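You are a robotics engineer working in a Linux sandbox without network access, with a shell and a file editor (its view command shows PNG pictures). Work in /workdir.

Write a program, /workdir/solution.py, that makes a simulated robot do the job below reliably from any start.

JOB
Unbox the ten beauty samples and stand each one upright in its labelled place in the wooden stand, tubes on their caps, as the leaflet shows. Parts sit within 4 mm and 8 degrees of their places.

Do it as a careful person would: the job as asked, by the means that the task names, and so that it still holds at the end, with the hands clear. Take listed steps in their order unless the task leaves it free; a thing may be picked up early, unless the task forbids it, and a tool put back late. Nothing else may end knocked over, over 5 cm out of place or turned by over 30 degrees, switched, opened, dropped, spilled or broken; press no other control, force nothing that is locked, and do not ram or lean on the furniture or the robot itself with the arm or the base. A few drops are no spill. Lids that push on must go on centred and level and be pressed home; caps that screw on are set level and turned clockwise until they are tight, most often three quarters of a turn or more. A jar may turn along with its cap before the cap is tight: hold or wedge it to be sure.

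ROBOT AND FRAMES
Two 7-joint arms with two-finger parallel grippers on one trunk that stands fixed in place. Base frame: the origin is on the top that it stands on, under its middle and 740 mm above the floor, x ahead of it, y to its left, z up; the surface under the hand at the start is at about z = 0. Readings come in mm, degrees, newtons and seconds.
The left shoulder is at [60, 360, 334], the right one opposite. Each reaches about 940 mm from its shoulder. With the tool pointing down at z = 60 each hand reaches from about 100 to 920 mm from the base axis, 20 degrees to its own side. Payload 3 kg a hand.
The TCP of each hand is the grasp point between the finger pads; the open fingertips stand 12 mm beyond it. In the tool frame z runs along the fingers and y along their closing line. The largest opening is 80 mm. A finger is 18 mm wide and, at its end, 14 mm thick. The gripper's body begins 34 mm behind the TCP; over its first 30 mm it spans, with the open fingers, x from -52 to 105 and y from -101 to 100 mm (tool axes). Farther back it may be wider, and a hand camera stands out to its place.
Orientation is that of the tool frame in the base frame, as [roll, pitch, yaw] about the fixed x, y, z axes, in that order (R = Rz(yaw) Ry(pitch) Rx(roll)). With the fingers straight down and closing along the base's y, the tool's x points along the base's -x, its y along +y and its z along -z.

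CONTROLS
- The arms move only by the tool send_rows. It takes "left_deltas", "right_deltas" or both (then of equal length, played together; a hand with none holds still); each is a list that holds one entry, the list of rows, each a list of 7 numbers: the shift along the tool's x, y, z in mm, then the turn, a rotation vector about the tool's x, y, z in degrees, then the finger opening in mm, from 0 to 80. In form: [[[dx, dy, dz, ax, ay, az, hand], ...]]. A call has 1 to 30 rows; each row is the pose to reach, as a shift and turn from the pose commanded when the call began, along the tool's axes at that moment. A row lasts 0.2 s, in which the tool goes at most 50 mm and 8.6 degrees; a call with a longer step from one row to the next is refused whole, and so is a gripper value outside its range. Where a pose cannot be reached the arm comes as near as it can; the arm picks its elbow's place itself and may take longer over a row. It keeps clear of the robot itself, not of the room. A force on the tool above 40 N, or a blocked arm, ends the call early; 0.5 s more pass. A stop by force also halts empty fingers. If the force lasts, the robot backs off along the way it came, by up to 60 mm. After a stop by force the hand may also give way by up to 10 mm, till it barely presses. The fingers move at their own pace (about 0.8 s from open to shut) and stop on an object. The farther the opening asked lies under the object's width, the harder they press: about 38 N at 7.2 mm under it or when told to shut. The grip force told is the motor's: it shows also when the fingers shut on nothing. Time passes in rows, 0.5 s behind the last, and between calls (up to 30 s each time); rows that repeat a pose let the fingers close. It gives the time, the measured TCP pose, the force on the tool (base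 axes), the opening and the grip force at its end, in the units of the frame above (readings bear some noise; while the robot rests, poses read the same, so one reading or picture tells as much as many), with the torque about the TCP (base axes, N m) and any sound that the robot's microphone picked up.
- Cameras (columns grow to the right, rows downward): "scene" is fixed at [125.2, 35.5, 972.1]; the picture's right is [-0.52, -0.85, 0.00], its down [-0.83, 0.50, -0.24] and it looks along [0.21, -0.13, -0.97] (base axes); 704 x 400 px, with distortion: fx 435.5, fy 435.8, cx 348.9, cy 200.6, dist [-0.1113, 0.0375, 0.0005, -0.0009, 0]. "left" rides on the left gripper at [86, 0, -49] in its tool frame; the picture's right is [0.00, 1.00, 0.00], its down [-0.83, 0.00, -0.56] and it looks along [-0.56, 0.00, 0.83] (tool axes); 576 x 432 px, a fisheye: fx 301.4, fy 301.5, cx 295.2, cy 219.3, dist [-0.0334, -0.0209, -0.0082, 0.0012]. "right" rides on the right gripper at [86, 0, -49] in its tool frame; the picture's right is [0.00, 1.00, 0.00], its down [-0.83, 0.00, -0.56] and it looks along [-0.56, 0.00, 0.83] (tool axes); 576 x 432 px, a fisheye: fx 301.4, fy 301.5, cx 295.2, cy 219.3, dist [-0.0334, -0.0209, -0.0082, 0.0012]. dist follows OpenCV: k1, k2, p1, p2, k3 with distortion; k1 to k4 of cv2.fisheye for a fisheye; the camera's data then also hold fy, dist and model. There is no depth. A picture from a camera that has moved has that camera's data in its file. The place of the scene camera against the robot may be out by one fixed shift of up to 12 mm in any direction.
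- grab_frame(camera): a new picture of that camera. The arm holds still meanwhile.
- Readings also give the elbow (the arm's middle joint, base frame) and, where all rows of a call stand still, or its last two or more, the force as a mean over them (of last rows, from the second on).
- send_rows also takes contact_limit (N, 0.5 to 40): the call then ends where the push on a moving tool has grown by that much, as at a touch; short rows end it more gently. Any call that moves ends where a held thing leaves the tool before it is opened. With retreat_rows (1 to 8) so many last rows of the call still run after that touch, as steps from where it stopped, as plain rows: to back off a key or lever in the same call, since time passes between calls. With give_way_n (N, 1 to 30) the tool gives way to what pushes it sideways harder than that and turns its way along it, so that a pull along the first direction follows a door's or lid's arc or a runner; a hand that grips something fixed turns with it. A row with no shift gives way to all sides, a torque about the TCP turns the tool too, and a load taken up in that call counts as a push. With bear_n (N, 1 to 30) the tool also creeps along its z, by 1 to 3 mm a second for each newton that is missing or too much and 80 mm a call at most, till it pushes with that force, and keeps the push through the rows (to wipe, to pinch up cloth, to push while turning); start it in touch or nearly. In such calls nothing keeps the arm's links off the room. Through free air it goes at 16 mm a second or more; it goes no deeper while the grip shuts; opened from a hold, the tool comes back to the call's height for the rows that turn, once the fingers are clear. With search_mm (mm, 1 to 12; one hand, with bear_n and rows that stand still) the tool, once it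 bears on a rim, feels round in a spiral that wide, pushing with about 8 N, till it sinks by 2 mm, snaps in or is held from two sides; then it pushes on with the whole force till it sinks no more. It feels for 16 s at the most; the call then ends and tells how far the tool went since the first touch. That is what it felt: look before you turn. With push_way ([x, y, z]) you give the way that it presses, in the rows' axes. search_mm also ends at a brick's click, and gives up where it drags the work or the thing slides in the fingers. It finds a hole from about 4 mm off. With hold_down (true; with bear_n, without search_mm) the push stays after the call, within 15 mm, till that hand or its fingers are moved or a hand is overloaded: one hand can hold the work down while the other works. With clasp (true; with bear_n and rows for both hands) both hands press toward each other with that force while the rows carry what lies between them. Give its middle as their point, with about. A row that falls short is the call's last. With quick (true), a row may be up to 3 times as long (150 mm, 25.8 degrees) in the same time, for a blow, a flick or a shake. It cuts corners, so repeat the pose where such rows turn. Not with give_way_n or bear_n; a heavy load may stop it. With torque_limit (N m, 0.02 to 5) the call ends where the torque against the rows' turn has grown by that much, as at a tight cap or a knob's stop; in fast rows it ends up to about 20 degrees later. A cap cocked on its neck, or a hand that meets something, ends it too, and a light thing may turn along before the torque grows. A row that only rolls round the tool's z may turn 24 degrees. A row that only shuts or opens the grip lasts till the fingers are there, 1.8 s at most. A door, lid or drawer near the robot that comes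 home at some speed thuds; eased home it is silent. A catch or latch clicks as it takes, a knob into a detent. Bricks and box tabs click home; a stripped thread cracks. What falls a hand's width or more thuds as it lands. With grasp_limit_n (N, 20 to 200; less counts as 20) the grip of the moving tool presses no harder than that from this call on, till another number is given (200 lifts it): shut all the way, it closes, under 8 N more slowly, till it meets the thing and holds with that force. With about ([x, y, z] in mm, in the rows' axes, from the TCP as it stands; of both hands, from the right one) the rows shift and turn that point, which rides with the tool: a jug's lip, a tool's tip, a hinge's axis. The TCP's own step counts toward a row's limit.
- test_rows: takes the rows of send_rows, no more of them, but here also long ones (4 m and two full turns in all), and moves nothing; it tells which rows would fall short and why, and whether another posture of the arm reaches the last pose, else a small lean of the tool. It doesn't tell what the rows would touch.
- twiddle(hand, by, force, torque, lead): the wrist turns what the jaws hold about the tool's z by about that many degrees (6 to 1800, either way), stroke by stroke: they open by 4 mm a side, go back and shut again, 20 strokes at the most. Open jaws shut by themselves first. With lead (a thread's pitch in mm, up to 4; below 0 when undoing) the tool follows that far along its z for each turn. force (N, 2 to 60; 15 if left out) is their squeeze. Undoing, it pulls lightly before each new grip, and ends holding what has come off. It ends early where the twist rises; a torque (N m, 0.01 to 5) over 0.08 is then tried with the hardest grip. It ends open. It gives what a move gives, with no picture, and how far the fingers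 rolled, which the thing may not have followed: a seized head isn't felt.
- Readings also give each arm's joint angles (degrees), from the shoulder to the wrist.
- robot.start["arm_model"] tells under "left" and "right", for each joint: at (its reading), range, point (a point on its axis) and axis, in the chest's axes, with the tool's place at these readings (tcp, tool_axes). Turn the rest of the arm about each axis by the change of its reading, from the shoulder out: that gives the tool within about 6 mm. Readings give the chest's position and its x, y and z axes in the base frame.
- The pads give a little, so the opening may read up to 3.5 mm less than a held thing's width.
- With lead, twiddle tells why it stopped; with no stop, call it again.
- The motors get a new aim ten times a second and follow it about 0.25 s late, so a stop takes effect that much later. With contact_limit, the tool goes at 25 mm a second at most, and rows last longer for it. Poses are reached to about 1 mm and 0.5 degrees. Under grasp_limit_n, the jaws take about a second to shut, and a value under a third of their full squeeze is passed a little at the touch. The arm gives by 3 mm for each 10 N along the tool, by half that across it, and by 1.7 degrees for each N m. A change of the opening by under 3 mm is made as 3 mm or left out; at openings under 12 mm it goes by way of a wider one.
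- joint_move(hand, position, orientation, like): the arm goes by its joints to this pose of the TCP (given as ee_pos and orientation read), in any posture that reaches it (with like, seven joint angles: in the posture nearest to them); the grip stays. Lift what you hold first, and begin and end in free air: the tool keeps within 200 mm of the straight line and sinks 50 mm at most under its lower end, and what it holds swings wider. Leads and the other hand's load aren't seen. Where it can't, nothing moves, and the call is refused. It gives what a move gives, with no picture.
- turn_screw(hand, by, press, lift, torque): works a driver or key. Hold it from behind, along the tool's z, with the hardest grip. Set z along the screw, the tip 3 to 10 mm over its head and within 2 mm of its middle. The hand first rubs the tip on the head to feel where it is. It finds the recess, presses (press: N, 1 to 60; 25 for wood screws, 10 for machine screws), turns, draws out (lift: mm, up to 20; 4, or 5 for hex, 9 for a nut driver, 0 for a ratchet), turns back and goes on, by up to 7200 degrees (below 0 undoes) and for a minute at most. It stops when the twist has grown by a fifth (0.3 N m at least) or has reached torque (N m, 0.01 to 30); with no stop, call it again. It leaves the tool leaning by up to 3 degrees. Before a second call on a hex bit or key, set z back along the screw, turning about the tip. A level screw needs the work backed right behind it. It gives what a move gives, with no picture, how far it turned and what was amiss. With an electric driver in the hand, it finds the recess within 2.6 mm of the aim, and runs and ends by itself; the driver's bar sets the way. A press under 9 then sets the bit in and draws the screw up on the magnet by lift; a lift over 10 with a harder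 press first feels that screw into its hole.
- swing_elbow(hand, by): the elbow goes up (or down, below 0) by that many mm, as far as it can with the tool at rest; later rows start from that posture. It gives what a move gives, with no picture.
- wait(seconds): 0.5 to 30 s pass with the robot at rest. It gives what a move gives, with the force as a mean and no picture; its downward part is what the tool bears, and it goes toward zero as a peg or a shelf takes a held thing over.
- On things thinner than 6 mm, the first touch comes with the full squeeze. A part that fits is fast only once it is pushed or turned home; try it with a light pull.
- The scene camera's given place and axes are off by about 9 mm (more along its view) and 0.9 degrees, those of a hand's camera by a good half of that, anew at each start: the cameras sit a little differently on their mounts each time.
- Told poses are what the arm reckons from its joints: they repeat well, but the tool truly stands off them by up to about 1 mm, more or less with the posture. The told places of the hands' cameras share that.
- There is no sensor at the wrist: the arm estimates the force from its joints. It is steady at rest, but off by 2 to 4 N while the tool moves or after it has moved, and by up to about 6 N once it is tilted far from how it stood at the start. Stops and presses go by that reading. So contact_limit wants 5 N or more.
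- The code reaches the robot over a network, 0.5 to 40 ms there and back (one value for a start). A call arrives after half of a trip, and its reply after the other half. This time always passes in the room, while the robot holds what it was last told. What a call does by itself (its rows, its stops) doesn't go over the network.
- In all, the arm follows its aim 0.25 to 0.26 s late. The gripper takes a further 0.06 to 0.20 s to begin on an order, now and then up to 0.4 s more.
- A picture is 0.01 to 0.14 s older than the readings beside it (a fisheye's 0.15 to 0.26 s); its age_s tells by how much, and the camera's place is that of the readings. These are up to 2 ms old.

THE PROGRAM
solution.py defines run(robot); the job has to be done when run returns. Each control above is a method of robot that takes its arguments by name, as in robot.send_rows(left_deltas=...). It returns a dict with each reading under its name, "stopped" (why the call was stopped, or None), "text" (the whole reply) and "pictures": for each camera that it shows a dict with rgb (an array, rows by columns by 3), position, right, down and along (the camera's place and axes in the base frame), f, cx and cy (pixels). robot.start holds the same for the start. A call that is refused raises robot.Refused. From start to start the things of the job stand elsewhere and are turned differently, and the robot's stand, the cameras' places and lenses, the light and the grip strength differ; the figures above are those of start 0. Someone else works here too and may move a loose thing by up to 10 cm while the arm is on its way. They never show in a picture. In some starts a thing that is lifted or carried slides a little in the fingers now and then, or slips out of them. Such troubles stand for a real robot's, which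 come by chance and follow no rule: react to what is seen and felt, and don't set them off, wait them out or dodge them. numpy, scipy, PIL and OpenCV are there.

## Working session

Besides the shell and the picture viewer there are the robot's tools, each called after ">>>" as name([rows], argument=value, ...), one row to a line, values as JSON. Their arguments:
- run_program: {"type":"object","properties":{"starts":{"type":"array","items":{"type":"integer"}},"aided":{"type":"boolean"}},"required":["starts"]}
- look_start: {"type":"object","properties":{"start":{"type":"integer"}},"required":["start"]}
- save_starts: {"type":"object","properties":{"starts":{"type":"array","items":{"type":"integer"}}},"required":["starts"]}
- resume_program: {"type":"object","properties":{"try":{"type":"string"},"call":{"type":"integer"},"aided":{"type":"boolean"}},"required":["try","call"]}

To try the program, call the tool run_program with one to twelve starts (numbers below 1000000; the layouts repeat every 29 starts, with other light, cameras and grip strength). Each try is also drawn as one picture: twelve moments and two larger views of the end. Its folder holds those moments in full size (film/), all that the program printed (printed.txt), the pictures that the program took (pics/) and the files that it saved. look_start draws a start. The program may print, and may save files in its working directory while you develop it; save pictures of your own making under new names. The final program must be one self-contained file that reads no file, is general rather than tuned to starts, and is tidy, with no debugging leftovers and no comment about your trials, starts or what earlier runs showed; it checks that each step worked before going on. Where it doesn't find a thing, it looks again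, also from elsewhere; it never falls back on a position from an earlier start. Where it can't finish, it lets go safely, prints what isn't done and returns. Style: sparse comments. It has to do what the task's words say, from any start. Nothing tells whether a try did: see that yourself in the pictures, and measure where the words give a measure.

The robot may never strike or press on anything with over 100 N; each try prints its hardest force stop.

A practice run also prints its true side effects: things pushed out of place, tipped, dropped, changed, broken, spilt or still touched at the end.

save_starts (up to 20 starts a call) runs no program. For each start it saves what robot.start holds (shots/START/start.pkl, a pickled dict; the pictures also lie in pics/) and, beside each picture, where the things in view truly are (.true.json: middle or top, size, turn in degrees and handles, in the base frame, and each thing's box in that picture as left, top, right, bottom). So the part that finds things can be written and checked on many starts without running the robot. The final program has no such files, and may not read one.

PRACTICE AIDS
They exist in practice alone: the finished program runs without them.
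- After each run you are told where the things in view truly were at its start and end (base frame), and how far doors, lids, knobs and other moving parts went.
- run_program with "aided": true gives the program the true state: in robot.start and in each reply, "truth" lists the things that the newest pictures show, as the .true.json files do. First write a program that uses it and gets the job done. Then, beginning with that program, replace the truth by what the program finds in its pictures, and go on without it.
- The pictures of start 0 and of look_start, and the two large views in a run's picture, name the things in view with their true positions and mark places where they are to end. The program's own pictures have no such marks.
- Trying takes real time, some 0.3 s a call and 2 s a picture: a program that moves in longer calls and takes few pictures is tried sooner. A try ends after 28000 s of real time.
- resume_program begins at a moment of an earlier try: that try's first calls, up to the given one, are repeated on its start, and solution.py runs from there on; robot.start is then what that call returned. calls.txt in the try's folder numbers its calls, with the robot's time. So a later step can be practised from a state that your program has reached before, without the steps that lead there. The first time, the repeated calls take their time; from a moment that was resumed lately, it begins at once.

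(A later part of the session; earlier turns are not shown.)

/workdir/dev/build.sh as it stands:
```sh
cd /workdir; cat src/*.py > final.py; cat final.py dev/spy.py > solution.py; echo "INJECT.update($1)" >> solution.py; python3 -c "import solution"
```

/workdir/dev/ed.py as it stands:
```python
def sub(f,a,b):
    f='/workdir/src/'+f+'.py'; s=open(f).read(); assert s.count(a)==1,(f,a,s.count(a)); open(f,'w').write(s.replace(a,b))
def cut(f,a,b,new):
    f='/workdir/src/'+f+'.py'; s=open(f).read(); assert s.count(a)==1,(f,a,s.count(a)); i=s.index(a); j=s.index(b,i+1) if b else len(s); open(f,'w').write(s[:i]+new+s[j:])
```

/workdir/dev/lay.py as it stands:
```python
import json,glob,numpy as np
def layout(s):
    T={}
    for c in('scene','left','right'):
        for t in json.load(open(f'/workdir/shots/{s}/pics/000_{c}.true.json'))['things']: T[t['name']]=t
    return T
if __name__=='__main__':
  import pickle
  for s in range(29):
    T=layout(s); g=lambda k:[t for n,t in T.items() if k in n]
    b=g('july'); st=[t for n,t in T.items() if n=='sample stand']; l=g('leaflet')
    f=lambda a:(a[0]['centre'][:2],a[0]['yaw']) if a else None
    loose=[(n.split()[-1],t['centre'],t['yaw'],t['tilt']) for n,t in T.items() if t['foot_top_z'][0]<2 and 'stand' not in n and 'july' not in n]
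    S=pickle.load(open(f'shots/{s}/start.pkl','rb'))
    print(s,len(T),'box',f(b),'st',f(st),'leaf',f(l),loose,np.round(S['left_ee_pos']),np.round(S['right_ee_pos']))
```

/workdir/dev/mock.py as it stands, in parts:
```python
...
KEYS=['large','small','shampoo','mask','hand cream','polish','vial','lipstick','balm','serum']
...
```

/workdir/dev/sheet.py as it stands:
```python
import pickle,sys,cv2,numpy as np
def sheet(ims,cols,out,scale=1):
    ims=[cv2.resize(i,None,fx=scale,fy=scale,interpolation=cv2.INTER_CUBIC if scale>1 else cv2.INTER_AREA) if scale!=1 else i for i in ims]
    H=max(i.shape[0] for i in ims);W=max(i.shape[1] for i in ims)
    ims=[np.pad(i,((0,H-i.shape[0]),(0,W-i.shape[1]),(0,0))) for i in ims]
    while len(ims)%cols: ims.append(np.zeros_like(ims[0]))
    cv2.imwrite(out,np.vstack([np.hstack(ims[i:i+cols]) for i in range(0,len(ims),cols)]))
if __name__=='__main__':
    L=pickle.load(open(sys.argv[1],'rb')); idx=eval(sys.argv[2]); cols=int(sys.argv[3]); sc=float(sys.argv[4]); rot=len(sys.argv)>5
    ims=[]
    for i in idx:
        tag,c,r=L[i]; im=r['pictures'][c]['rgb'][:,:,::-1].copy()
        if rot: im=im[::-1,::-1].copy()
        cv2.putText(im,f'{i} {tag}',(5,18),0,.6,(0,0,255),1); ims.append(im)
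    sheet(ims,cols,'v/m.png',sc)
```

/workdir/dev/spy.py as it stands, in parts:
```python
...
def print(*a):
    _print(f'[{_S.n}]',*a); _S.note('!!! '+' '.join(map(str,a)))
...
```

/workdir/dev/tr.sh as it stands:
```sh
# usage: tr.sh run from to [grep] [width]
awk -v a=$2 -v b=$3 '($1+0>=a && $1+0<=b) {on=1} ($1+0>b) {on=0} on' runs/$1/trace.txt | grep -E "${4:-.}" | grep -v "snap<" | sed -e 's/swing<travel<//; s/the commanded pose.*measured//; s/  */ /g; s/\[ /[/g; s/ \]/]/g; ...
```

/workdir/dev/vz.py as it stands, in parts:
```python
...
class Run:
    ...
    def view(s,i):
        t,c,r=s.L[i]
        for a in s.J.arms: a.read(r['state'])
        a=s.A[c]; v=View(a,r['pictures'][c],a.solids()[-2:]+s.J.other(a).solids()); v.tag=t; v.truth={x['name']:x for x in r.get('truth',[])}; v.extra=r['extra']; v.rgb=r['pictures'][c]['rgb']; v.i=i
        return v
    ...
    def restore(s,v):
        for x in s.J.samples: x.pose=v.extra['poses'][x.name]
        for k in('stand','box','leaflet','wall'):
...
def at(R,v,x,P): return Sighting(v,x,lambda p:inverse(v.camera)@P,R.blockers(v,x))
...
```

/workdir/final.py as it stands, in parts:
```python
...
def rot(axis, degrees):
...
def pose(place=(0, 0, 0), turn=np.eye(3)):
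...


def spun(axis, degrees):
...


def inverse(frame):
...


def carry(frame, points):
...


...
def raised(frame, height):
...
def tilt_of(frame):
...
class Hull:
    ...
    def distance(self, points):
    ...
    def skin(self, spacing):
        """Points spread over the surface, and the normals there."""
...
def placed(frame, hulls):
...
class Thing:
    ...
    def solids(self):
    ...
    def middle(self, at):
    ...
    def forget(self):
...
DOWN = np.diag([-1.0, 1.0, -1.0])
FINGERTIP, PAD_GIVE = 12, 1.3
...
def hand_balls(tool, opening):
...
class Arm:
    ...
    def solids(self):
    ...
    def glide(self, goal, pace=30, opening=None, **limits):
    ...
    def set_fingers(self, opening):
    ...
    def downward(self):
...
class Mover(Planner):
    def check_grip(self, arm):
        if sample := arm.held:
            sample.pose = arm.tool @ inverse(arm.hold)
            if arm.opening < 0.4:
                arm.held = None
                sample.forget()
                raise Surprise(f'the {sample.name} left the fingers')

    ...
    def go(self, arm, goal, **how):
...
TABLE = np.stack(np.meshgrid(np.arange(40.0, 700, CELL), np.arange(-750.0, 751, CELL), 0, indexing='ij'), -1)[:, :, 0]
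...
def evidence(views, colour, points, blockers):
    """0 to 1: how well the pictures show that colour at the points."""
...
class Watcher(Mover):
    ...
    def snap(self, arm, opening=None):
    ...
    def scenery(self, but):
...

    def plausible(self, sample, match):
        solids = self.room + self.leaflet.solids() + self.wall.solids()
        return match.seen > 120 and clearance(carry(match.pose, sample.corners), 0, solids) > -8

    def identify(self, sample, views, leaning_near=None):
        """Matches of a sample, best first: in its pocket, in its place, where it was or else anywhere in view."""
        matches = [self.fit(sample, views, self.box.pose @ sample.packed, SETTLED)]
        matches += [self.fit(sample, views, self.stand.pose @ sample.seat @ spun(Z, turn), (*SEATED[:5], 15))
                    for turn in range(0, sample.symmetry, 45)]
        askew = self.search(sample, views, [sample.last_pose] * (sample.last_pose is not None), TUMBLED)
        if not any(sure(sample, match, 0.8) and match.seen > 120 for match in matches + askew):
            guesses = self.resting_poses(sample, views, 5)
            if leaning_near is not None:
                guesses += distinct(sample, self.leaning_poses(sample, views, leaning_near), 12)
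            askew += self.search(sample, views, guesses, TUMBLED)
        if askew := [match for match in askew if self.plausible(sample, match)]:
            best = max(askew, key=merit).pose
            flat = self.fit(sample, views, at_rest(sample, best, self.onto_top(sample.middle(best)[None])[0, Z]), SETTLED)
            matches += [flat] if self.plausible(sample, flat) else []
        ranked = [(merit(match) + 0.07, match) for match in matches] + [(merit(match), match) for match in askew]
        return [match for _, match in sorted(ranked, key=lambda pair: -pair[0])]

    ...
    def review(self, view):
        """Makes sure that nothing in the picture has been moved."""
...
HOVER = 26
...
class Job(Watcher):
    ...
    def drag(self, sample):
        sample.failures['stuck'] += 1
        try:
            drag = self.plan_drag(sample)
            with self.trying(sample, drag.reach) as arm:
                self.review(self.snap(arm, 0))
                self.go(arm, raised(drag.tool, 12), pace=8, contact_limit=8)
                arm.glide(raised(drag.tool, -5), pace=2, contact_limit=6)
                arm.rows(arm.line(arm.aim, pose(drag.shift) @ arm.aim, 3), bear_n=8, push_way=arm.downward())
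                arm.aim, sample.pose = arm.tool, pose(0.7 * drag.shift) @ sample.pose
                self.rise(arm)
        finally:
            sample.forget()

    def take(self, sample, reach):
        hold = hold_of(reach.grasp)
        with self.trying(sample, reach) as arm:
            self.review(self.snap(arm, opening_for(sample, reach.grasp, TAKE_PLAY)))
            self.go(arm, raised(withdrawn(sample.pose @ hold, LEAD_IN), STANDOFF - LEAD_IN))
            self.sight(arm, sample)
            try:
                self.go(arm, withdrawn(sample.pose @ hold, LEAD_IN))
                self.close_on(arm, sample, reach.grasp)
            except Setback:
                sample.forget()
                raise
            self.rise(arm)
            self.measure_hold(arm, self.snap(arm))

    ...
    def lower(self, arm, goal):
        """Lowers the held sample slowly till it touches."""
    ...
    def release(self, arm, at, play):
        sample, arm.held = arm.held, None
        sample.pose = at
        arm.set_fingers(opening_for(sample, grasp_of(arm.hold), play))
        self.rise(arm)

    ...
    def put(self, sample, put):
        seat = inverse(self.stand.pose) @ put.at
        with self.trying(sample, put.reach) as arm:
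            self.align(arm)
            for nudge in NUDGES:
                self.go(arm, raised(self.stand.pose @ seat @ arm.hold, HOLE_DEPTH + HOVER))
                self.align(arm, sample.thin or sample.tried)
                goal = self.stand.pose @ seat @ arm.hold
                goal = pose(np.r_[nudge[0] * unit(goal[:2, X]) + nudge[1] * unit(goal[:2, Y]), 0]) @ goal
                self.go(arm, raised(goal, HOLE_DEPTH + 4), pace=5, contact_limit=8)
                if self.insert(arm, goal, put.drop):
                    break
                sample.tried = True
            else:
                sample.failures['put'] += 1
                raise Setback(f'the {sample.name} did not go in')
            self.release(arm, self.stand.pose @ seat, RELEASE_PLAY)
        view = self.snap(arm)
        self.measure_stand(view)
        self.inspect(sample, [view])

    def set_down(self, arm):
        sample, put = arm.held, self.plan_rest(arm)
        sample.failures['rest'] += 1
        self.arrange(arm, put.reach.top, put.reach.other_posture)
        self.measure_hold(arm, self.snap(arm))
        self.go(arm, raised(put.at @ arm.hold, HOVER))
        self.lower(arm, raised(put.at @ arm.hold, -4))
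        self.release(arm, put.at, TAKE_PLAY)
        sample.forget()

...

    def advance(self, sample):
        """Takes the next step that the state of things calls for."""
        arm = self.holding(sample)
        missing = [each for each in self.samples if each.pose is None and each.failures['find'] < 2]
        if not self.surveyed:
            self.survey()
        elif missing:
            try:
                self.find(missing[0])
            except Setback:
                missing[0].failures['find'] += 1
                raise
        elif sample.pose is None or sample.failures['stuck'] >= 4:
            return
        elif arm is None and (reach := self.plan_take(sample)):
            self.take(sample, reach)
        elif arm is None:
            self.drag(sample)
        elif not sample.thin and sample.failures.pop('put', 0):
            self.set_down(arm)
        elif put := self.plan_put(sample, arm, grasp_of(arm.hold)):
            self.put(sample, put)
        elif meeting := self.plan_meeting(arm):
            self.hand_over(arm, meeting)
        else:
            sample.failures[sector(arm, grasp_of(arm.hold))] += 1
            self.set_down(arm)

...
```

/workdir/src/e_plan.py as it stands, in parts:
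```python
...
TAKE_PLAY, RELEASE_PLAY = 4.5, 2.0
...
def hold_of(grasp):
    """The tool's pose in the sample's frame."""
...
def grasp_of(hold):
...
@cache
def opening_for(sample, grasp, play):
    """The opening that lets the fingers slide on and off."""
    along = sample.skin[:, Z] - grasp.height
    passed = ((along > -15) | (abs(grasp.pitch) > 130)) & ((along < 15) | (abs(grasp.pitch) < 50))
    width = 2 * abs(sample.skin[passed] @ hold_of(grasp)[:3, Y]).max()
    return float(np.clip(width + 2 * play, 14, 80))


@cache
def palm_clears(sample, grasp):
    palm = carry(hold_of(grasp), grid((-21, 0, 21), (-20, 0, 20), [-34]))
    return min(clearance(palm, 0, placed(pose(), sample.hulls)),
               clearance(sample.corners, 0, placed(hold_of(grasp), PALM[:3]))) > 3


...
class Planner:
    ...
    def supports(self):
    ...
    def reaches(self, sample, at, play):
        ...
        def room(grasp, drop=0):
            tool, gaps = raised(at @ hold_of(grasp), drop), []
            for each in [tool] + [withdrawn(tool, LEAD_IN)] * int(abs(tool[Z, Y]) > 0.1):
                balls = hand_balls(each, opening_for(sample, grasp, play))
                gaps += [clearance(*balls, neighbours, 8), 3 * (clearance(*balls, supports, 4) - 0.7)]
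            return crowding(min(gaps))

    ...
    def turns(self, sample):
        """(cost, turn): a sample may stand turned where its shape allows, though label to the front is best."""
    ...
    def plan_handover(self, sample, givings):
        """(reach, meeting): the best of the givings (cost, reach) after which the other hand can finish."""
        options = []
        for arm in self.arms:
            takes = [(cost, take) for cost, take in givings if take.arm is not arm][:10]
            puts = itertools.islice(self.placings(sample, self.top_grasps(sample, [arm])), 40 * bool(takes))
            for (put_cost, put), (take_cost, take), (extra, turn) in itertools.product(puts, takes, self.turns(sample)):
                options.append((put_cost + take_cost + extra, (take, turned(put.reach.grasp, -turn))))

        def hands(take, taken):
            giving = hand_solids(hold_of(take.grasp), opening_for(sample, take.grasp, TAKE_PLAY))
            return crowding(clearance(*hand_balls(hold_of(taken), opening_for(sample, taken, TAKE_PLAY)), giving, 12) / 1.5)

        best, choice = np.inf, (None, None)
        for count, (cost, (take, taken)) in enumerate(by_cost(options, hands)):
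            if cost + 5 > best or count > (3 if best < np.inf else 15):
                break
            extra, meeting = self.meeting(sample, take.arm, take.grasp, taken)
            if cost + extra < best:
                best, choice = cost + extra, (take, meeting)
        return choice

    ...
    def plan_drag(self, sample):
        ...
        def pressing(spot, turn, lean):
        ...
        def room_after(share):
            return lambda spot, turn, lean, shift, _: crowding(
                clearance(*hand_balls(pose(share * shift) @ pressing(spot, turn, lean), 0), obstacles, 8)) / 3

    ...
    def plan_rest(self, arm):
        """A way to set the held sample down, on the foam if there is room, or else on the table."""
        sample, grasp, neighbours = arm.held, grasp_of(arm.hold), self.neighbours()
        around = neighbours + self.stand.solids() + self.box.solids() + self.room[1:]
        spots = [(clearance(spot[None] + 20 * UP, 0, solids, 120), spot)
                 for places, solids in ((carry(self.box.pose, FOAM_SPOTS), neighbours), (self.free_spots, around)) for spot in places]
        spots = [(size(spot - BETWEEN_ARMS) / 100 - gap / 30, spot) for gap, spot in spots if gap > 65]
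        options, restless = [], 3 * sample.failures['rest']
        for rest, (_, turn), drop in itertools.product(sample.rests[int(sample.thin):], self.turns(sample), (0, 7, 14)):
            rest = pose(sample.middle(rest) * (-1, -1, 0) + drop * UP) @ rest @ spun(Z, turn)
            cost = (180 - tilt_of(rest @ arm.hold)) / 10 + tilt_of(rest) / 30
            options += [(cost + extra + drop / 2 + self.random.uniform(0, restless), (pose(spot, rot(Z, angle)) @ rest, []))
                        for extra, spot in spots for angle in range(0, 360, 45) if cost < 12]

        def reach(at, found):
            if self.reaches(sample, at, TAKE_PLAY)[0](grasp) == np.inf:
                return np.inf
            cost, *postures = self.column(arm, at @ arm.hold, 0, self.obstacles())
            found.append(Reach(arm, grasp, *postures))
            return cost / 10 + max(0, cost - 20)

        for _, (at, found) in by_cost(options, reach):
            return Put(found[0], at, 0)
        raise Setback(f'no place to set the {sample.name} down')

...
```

```bash
cd /workdir; sh dev/tr.sh 024_start252 335 365 "" 260 | grep -v "fit search" | head -60; grep -n "^3[3-6][0-9] .*drag" runs/024_start252/trace.txt | cut -c1-330
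```

```text
335 t590.9 join r _travel<arrange<look<around<examine<examine<find p[312. -720.3 364.5]  op80.0 
336 t593.5 join l _travel<arrange<look<around<examine<examine<find p[425.6 311. 174.]  op0.0 
339 t597.3 join l _travel<arrange<look<around<examine<examine<find p[425.7 343.9 174.7]  op79.8 
 fit id<examine<examine scent vial v2 e0.32 c0.00 s0.00 n232 at[399.8 265.6 37.8] err[-48.2 -63.4 28.8] tilt1/90
 fit id<examine<examine scent vial v2 e0.00 c0.03 s0.21 n0 at[326. -146.2 40.4] err[-122. -475.2 31.4] tilt0/90
 fit id<examine<examine scent vial v2 e0.87 c0.63 s0.07 n329 at[448.3 328.6 9.9] err[0.3 -0.4 0.9] tilt91/90
 == plan_take scent vial -> None 49.7s
 == plan_drag scent vial -> left [448.3 328.6 30.6] [33.8 9.1 0.] 2.2s
342 t622.5 join l _travel<arrange<drag<_bring2 p[448.3 327.8 195.]  op79.8 
345 t631.0 send l go<drag<_bring2 p[448.2 328.7 42.8]  op0.0 
346 t633.6 send l drag<_bring2 p[449.1 328.5 28.9]  op0.0  10 (left hand): CONTACT; the commanded pose now lies on the row's line, as far along as the tool got 
!!! 346 drag<_bring2 row 10 (left hand): CONTACT; the commanded pose now lies on 
347 t634.7 send l drag<_bring2 p[452.1 328.9 29.]  op0.0  3 (left hand): the force on the tool passed its limit at 40 N (the readings are from after the stop); one 
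!!! 347 drag<_bring2 row 3 (left hand): the force on the tool passed its limit a 
348 t637.0 send l rise<_rise2<drag<_bring2 p[451.5 329.3 177.3]  op0.0 
349 t641.3 join l _travel<arrange<look<around<examine<find<_bring2 p[448.4 318.5 174.2]  op0.0 
352 t645.3 join l _travel<arrange<look<around<examine<find<_bring2 p[449.1 351.1 174.1]  op80.0 
 fit id<examine<find scent vial v2 e0.46 c0.00 s0.00 n235 at[403.6 267.1 37.2] err[-46.4 -62.9 29.2] tilt3/90
 fit id<examine<find scent vial v2 e0.00 c0.00 s0.00 n0 at[326. -146.2 40.4] err[-124. -476.2 32.4] tilt0/90
 fit id<examine<find scent vial v2 e0.91 c0.69 s0.06 n338 at[449.9 329.9 9.6] err[-0.1 -0.1 1.6] tilt90/90
 == plan_take scent vial -> None 54.1s
 == plan_drag scent vial -> left [449.9 329.9 30.1] [33.8 9.1 0.] 3.7s
355 t667.1 join l _travel<arrange<drag<_bring2 p[450. 329.8 194.1]  op80.0 
358 t675.8 send l go<drag<_bring2 p[449.9 329.5 42.2]  op0.0 
359 t678.3 send l drag<_bring2 p[450.1 329.7 28.9]  op0.0  10 (left hand): CONTACT; the commanded pose now lies on the row's line, as far along as the tool got 
!!! 359 drag<_bring2 row 10 (left hand): CONTACT; the commanded pose now lies on 
360 t679.6 send l drag<_bring2 p[458.7 331.8 29.1]  op0.0  5 (left hand): the force on the tool passed its limit at 40 N (the readings are from after the stop); one 
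!!! 360 drag<_bring2 row 5 (left hand): the force on the tool passed its limit a 
361 t682.0 send l rise<_rise2<drag<_bring2 p[458.2 331.4 177.4]  op0.0 
362 t686.2 join l _travel<arrange<look<around<examine<find<_bring2 p[450.5 319.6 173.7]  op0.0 
365 t689.9 join l _travel<arrange<look<around<examine<find<_bring2 p[450.1 352.1 174.5]  op79.6 
632:342 t622.5 join l swing<travel<_travel<arrange<trying<drag<_bring2 p[448.3 327.8 195. ] q[   8  -14   -3  157   -1   37 -114] F[-0.2, -0.3, 0.8] op79.8  
633:343 t623.8 send l set_fingers<snap<drag<_bring2 p[448.4 327.9 195. ] q[   8  -14   -3  157   -1   37 -114] F[-0.4, -0.4, 0.8] op0.0  
634:344 PIC 75 l snap<drag<_bring2
635:345 t631.0 send l go<drag<_bring2 p[448.2 328.7  42.8] q[   7   15   -2  156    2    9 -117] F[-1.1, 0.8, 3.4] op0.0  
636:346 t633.6 send l drag<_bring2 p[449.1 328.5  28.9] q[   6   18   -1  155    2    7 -117] F[-0.8, -0.9, 2.6] op0.0 stopped in row 10 (left hand): CONTACT; the commanded pose now lies on the row's line, as far along as the tool got 
638:347 t634.7 send l drag<_bring2 p[452.1 328.9  29. ] q[   6   18   -1  155    2    7 -117] F[-0.9, -0.2, 0.5] op0.0 stopped in row 3 (left hand): the force on the tool passed its limit at 40 N (the readings are from after the stop); the commanded pose is now the measured one 
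640:348 t637.0 send l rise<_rise2<drag<_bring2 p[451.5 329.3 177.3] q[   6  -10   -2  157   -1   34 -115] F[-1.1, 0.5, 1.4] op0.0  
653:355 t667.1 join l swing<travel<_travel<arrange<trying<drag<_bring2 p[450.  329.8 194.1] q[   8  -13   -4  157   -2   36 -114] F[-1.4, -0.7, 1.7] op80.0  
654:356 t668.6 send l set_fingers<snap<drag<_bring2 p[450.1 329.7 194.2] q[   8  -13   -4  157   -2   36 -114] F[-1.4, -0.9, 1.7] op0.0  
655:357 PIC 78 l snap<drag<_bring2
656:358 t675.8 send l go<drag<_bring2 p[449.9 329.5  42.2] q[   7   16   -2  156    3    9 -118] F[-1.8, -0.5, 2.9] op0.0  
657:359 t678.3 send l drag<_bring2 p[450.1 329.7  28.9] q[   6   18   -1  155    3    6 -118] F[-2.2, -1.5, 2.9] op0.0 stopped in row 10 (left hand): CONTACT; the commanded pose now lies on the row's line, as far along as the tool got 
659:360 t679.6 send l drag<_bring2 p[458.7 331.8  29.1] q[   6   19   -1  154    3    7 -118] F[-0.9, -0.5, 0.5] op0.0 stopped in row 5 (left hand): the force on the tool passed its limit at 40 N (the readings are from after the stop); the commanded pose is now the measured one 
661:361 t682.0 send l rise<_rise2<drag<_bring2 p[458.2 331.4 177.4] q[   6   -9   -2  156   -1   33 -115] F[-1.2, 0.1, -0.1] op0.0  
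```

```bash
cd /workdir; cat > dev/t41.py <<'E'
from vz import *
name=sys.argv[1]; call=int(sys.argv[2])
R=Run(name); J=R.J; views=[R.view(i) for i in range(12)]; R.restore(R.view(12))
bare = cv2.erode(cv2.blur(evidence(views, 'white', TABLE, J.scenery(None)), (5, 5)), np.ones((15, 15)))
J.free_spots = TABLE[::8, ::8][(bare > 0.4)[::8, ::8] & (TABLE[::8, ::8, X] > 230)]
i=max(i for i,(t,c,r) in enumerate(R.L) if r['call']<=call); v=R.view(i); R.restore(v)
for a in J.arms:
    n,h=v.extra['holds'][a.name]
    if n: a.held=[x for x in J.samples if x.name==n][0]; a.hold=h; arm=a
print(len(J.free_spots),arm.name,arm.held.name,np.array(grasp_of(arm.hold)),arm.hold)
x=arm.held
for rest in x.rests:
  for _,turn in J.turns(x):
    r=rest@spun(Z,turn); print(turn,round(tilt_of(r)),round(180-tilt_of(r@arm.hold)),hand_balls(r@arm.hold,35)[0][:,Z].min())
t=time.time()
try: p=J.plan_rest(arm); print(x.middle(p.at).round(),round(tilt_of(p.at)))
except Setback as e: print(e)
print(time.time()-t)
E
dev/py dev/t41.py 024_start258 508; grep -n "^51[6-9]\|^52[0-3]" runs/024_start261/trace.txt | cut -c1-200
```

```text
257 right nail polish [ 179.86 -140.03   -1.29    1.52   -1.81] [[-0.77 -0.   -0.64  2.36]
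 [ 0.   -1.    0.    0.29]
 [-0.64  0.    0.77 -1.29]
 [ 0.    0.    0.    1.  ]]
0 0 140 -177.8056219812201
90 0 140 -177.8056219812201
180 0 140 -177.8056219812201
270 0 140 -177.8056219812201
0 90 130 -147.28052838084864
90 90 90 -87.99652517710088
180 90 50 -45.86956726229202
270 90 90 -88.2216103323868
no place to set the nail polish down
9.713127374649048
908:516 t906.2 send r set_fingers<_rise2<take<_bring2 p[277.1  75.7 201.1] q[ 35   0  27 140   8  38  57] F[-0.6, 0.3, 0.7] op51.1  
909:517 t908.4 send r set_fingers<_rise2<take<_bring2 p[277.2  75.7 201. ] q[ 35   0  27 140   8  38  57] F[-0.6, 0.2, 0.6] op0.8  
910:518 t909.1 send r set_fingers<snap<take<_bring2 p[277.2  75.7 201. ] q[ 35   0  27 140   8  38  57] F[-0.6, 0.3, 0.6] op0.8  
911:519 PIC 113 r snap<take<_bring2
913:520 t912.3 join l swing<travel<_travel<side_views<measure_hold<take<_bring2 p[340.  268.7 315. ] q[  -5  -41    3  160   36   77 -123] F[1.4, 3.0, -1.2] op37.8  
914:521 t914.2 send l set_fingers<snap<side_views<measure_hold<take<_bring2 p[339.4 269.5 315.2] q[  -5  -41    2  160   36   77 -123] F[2.0, 1.5, -0.7] op80.0  
915:522 PIC 114 l snap<side_views<measure_hold<take<_bring2
916:523 t916.9 join l swing<travel<_travel<side_views<measure_hold<take<_bring2 p[311.8 721.7 363.8] q[-57 -20   2 135   1  65 -46] F[2.2, -0.1, -1.3] op80.0  
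```

```bash
cd /workdir; cat src/a_geometry.py | sed -n 1,204p
```

```text
"""Stands the ten beauty samples from the box in the wooden stand, in the leaflet's order.

Lengths are in mm, angles in degrees, poses are 4 x 4 matrices in the base frame.
"""
import heapq
import itertools
from collections import Counter, namedtuple
from contextlib import contextmanager, suppress
from functools import cache, cached_property

import cv2
import numpy as np
from scipy.spatial import ConvexHull
from scipy.spatial.transform import Rotation

X, Y, Z = 0, 1, 2
UP = np.array([0.0, 0.0, 1.0])


class Setback(Exception):
    """A step did not work out."""


class Surprise(Exception):
    """A thing is not where it was thought to be."""


# ---------------------------------------------------------------- geometry

def rot(axis, degrees):
    angle = np.radians(np.asarray(degrees, float))
    i, j = (axis + 1) % 3, (axis + 2) % 3
    matrix = np.zeros(angle.shape + (3, 3))
    matrix[..., axis, axis] = 1
    matrix[..., i, i] = matrix[..., j, j] = np.cos(angle)
    matrix[..., j, i] = np.sin(angle)
    matrix[..., i, j] = -np.sin(angle)
    return matrix


def pose(place=(0, 0, 0), turn=np.eye(3)):
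    place, turn = np.asarray(place, float), np.asarray(turn, float)
    frame = np.zeros(np.broadcast_shapes(place.shape[:-1], turn.shape[:-2]) + (4, 4))
    frame[..., :3, :3], frame[..., :3, 3], frame[..., 3, 3] = turn, place, 1
    return frame


def spun(axis, degrees):
    return pose(turn=rot(axis, degrees))


def inverse(frame):
    return np.linalg.inv(frame)


def carry(frame, points):
    return np.asarray(points, float) @ np.swapaxes(frame[..., :3, :3], -1, -2) + frame[..., None, :3, 3]


def times(matrices, vectors):
    return np.einsum('...ij,...j->...i', matrices, np.asarray(vectors, float))


def raised(frame, height):
    return pose(height * UP) @ frame


def levelled(frame):
    return pose(frame[:3, 3] * (1, 1, 0), rot(Z, np.degrees(np.arctan2(frame[Y, X], frame[X, X]))))


def from_step(step):
    """The pose that a shift and a rotation vector stand for."""
    step = np.asarray(step, float)
    return pose(step[..., :3], Rotation.from_rotvec(step[..., 3:], degrees=True).as_matrix())


def step_between(start, end):
    change = inverse(start) @ end
    return np.r_[change[:3, 3], Rotation.from_matrix(change[:3, :3]).as_rotvec(degrees=True)]


def size(vectors):
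    return np.linalg.norm(vectors, axis=-1)


def unit(vectors):
    return vectors / (size(vectors)[..., None] + 1e-12)


def tilt_of(frame):
    return np.degrees(np.arccos(np.clip(frame[2, 2], -1, 1)))


def grid(*axes):
    return np.stack(np.meshgrid(*axes, indexing='ij'), -1).reshape(-1, len(axes)).astype(float)


BEVELS = unit(np.delete(grid(*[(-1, 0, 1)] * 3), 13, 0))


class Hull:
    """A convex solid."""

    def __init__(self, corners, colour=None):
        self.corners, self.colour = np.asarray(corners, float), colour
        hull = ConvexHull(self.corners)
        self.faces, self.face_normals = self.corners[hull.simplices], hull.equations[:, :3]
        self.normals = np.unique(np.vstack([self.face_normals, BEVELS]).round(4), axis=0)
        self.extent = (self.corners @ self.normals.T).max(0)
        low, high = self.corners.min(0), self.corners.max(0)
        self.middle, self.half = (low + high) / 2, (high - low) / 2
        face, side = np.nonzero(hull.neighbors > np.arange(len(hull.neighbors))[:, None])
        flanks = self.face_normals[np.c_[face, hull.neighbors[face, side]]]
        bent = size(flanks[:, 0] - flanks[:, 1]) > 1e-3
        self.edges = self.faces[face[:, None], (side[:, None] + (1, 2)) % 3][bent]
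        self.flanks = flanks[bent]
        self.sharp = size(self.flanks[:, 0] - self.flanks[:, 1]) > 0.7

    def distance(self, points):
        return (points @ self.normals.T - self.extent).max(-1)

    def hides(self, eye, points):
        """Whether the lines of sight from the eye to the points pass through the solid."""
        room = self.extent - 0.2 - self.normals @ eye
        rate = (points - eye) @ self.normals.T + 1e-9
        enter = np.where(rate < 0, room / rate, 0).max(-1)
        return np.maximum(enter, 0) < np.minimum(np.where(rate > 0, room / rate, 1).min(-1), 1)

    def seen_edges(self, eye):
        """(edges, whether each is part of the contour) of the contour and the creases that face the eye."""
        facing = times(self.flanks, eye - self.edges[:, 0]) > 0
        contour = facing[:, 0] != facing[:, 1]
        seen = contour | (facing[:, 0] & (size(self.flanks[:, 0] - self.flanks[:, 1]) > 1))
        return self.edges[seen], contour[seen]

    @cache
    def skin(self, spacing):
        """Points spread over the surface, and the normals there."""
        points, normals = [self.corners], [unit(self.corners - self.middle)]
        for face, normal in zip(self.faces, self.face_normals):
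            shares = np.linspace(0, 1, int(2 * size(face - np.roll(face, 1, 0)).max() / spacing) + 2)
            shares = grid(shares, shares)
            points.append(face[0] + shares[shares.sum(1) < 1.001] @ (face[1:] - face[0]))
            normals.append(np.tile(normal, (len(points[-1]), 1)))
        points, normals = np.vstack(points), np.vstack(normals)
        kept = np.unique(np.round(points / spacing), axis=0, return_index=True)[1]
        return points[kept], normals[kept]


def block(x, y, z, colour=None):
    return Hull(grid(x, y, z), colour)


def circle(sides):
    angles = np.arange(sides) * 2 * np.pi / sides
    return np.c_[np.cos(angles), np.sin(angles)] / np.cos(np.pi / sides) ** 0.67


SQUARE = np.array([(1, 1), (-1, 1), (-1, -1), (1, -1)])
ROUNDED_SQUARE = np.vstack([SQUARE * corner for corner in ((1, 0.72), (0.915, 0.915), (0.72, 1))])


def lofted(colour, shape, *sections):
    """A solid through sections (z, half depth, half width) of the shape."""
    return Hull(np.vstack([np.c_[shape * half, np.full(len(shape), z)] for z, *half in sections]), colour)


def barrel(colour, low, high, diameter, upper_diameter=None):
    foot, top = diameter / 2, (upper_diameter or diameter) / 2
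    return lofted(colour, circle(24), (low, foot, foot), (high, top, top))


def placed(frame, hulls):
    return [(frame, hull) for hull in hulls]


def hidden(eye, points, solids):
    found, sights = np.zeros(len(points), bool), unit(points - eye)
    for frame, hull in solids:
        turn, place = frame[:3, :3], frame[:3, 3]
        toward = turn @ hull.middle + place - eye
        near = np.flatnonzero(~found & (size(np.cross(sights, toward)) < size(hull.half)))
        if len(near):
            found[near] = hull.hides((eye - place) @ turn, (points[near] - place) @ turn)
    return found


def clearance(points, radii, solids, enough=40.0):
    """The least gap between balls and placed solids, counted up to enough."""
    gap = enough
    if solids:
        radii = np.broadcast_to(radii, len(points))
        low, high = points.min(0) - radii.max(), points.max(0) + radii.max()
        for frame, hull in solids:
            turn, place = frame[:3, :3], frame[:3, 3]
            middle, half = turn @ hull.middle + place, abs(turn) @ hull.half + max(gap, 0)
            if (middle + half > low).all() and (middle - half < high).all():
                near = np.flatnonzero(abs(points[:, Z] - middle[Z]) - radii < half[Z])
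                for axis in (X, Y):
                    near = near[abs(points[near, axis] - middle[axis]) - radii[near] < half[axis]]
                if len(near):
                    gap = min(gap, (hull.distance((points[near] - place) @ turn) - radii[near]).min())
    return gap
```

```bash
cd /workdir; rm -rf src_ctx8; cp -r src src_ctx8; cat dev/ed.py; cat > dev/e25.py <<'E'
from ed import *
sub('a_geometry','''def clearance(points''','''def distances(points, solids):
    return np.min([hull.distance(carry(inverse(frame), points)) for frame, hull in solids], 0)


def clearance(points''')
sub('f_moves','if arm.opening < 0.4:','if arm.opening < (1.6 if arm.gentle else 0.4):')
cut('g_watch','    def plausible(','    def identify(','''    def plausible(self, sample, match):
        """Whether enough of it is seen, and none of it is sunk into anything but the pockets and the holes."""
        points = carry(match.pose, sample.skin[::3])
        hollows = [solid for each in self.samples for at in (self.box.pose @ each.packed, self.stand.pose @ each.seat)
                   for solid in placed(at, each.hulls)]
        sunk = distances(points, self.supports() + self.leaflet.solids() + self.wall.solids()) < -8
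        return match.seen > 120 and not (sunk & (distances(points, hollows) > 6)).any()

''')
cut('e_plan','@cache\ndef opening_for','@cache\ndef palm_clears','''@cache
def opening_for(sample, grasp, play, upright=0):
    """The opening that lets the fingers slide on and off; upright: 1 or -1 if they do so along the sample's axis."""
    along = sample.skin[:, Z] - grasp.height
    passed = (abs(along) < 15) | (along * upright > 0) | (along * np.cos(np.radians(grasp.pitch)) > 0.64 * abs(along))
    width = 2 * abs(sample.skin[passed] @ hold_of(grasp)[:3, Y]).max()
    return float(np.clip(width + 2 * play, 14, 80))


''')
sub('e_plan','balls = hand_balls(each, opening_for(sample, grasp, play))','balls = hand_balls(each, opening_for(sample, grasp, play, round(at[Z, Z])))')
sub('h_job','''            self.review(self.snap(arm, opening_for(sample, reach.grasp, TAKE_PLAY)))''','''            self.review(self.snap(arm, opening_for(sample, reach.grasp, TAKE_PLAY, round(sample.pose[Z, Z]))))''')
sub('h_job','''        sample.pose = at
        arm.set_fingers(opening_for(sample, grasp_of(arm.hold), play))
''','''        sample.pose, sample.failures['held'] = at, 0
        arm.set_fingers(opening_for(sample, grasp_of(arm.hold), play, round(at[Z, Z])))
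''')
sub('h_job',"bear_n=8, push_way=arm.downward())","bear_n=8, push_way=arm.downward(),\n                         contact_limit=15)")
sub('e_plan',"@ pressing(spot, turn, lean), 0), obstacles, 8)) / 3","@ pressing(spot, turn, lean), 0), obstacles, 10) - 2) / 3")
sub('h_job',"                sample.failures['put'] += 1\n","                sample.failures['held'] += 2\n")
sub('h_job',"        elif not sample.thin and sample.failures.pop('put', 0):","        elif sample.failures['held'] >= (12 if sample.thin else 3):")
sub('h_job','''            for arm in self.arms:
                with suppress(Surprise):''','''            for arm in self.arms:
                if arm.held:
                    arm.held.failures['held'] += 1
                with suppress(Surprise):''')
sub('h_job','''        hold = hold_of(reach.grasp)
        with self.trying''','''        hold, sample.failures['held'] = hold_of(reach.grasp), 0
        with self.trying''')
sub('h_job',"sample.pose, sample.failures['held'] = at, 0","sample.pose = at")
cut('h_job','''        self.go(arm, raised(put.at @ arm.hold, HOVER))''','    def advance(','''        goal = put.at @ arm.hold
        if arm.glide(raised(goal, HOVER), pace=8, contact_limit=8):
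            self.lower(arm, raised(goal, -8))
        self.release(arm, put.at, TAKE_PLAY)
        sample.forget()

    def let_go(self, arm):
        """Where there is no way to a good place: lowers the load till something bears it."""
        sample = arm.held
        arm.glide(raised(arm.aim, -arm.aim[Z, 3]), pace=5, contact_limit=6)
        self.release(arm, arm.tool @ inverse(arm.hold), TAKE_PLAY)
        sample.forget()

''')
cut('e_plan','''        options, restless = [], 3''','''        def reach(at, found):''','''        rests = [(tilt_of(rest) / 30 + drop / 2, raised(rest @ spun(Z, turn), drop))
                 for rest in sample.rests[int(sample.thin):] for _, turn in self.turns(sample) for drop in (0, 7, 14)]
        hanging = DOWNWARD @ inverse(arm.hold)
        rests.append((25, raised(hanging, max(FINGERTIP + 3, -carry(hanging, sample.corners)[:, Z].min()))))
        options, restless = [], 3 * sample.failures['rest']
        for cost, rest in rests:
            lean, rest = 180 - tilt_of(rest @ arm.hold), pose(sample.middle(rest) * (-1, -1, 0)) @ rest
            options += [(cost + lean / 10 + extra + self.random.uniform(0, restless), (pose(spot, rot(Z, angle)) @ rest, []))
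                        for extra, spot in spots for angle in range(0, 360, 45) if lean < 95]

''')
sub('e_plan','DOWNWARD @','pose(turn=DOWN) @')
E
cd dev; ./py e25.py; cd ..; dev/py dev/t41.py 024_start258 508 | tail -2
cat > dev/t42.py <<'E'
from vz import *
import glob
M=namedtuple('M','pose seen')
for d in sorted(glob.glob('runs/02[1-4]_start*')):
    name=d[5:]
    try: R=Run(name)
    except Exception as e: continue
    J=R.J; seen=set(); n=0
    for t,c,r in R.L[12:]:
        ex=r['extra']
        if ex['leaflet'] is None or ex['stand'] is None or ex['box'] is None: continue
        for k in('stand','box','leaflet','wall'): getattr(J,k).pose=ex[k]
        for x,key in zip(J.samples,KEYS):
            P=ex['poses'][x.name]
            if P is None or P.tobytes() in seen or P[2,3]>110: continue
            seen.add(P.tobytes()); n+=1
            if not J.plausible(x,M(P,200)):
                T=[q for q in r['truth'] if key in q['name'] and 'leaflet' not in q['name']]
                print(name,r['call'],x.name,x.middle(P).round(),round(tilt_of(P)),T and (T[0]['centre'],T[0]['tilt']))
    print(name,n,end='; ')
E
dev/py dev/t42.py
```

```text
def sub(f,a,b):
    f='/workdir/src/'+f+'.py'; s=open(f).read(); assert s.count(a)==1,(f,a,s.count(a)); open(f,'w').write(s.replace(a,b))
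def cut(f,a,b,new):
    f='/workdir/src/'+f+'.py'; s=open(f).read(); assert s.count(a)==1,(f,a,s.count(a)); i=s.index(a); j=s.index(b,i+1) if b else len(s); open(f,'w').write(s[:i]+new+s[j:])
[ 520. -310.   31.] 140
16.756017923355103
021_start203 167; 021_start206 169; 021_start217 167; 021_start218 177; 021_start221 168; 021_start225 177; 021_start227 159; 021_start228 182; 021_start229 168; 021_start230 170; 022_start233 14; 022_start234 20; 022_start236 25; 022_start237 18; 022_start238 20; 022_start239 20; 022_start240 20; 022_start241 20; 023_start233 39; 023_start236 20; 023_start237 21; 023_start242 20; 023_start243 20; 023_start244 19; 023_start245 20; 023_start246 23; 024_start247 174; 024_start248 174; 024_start250 174; 024_start252 186; 024_start254 177; 024_start257 202; 024_start258 265 nail polish [317. 124.  24.] 113 ([348.0, 125.0, 40.0], 56)
024_start258 164; 024_start260 184; 024_start261 439 lip balm [395. 108.  32.] 22 ([387.0, 109.0, 33.0], 15)
024_start261 183; 
```

```bash
cd /workdir; sh dev/build.sh "pick=4,lift=1,kick=3,h=(80,140),**{'from':list(range(2,10))}"; dev/py dev/mock.py "[3]" 2>&1 | tail -5
```

```text
layout 3 [ 356. -270.]
  lip balm     10.5s take l(330, 0, 42, 0) gap 10.0 arms 346 [ 37 -12   1 153   0  39   8] put l(330, 0, 42, 0) gap 2.2 arms 75 turn 0 drop 0 [63 44  9 72 -7 64 42]
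```

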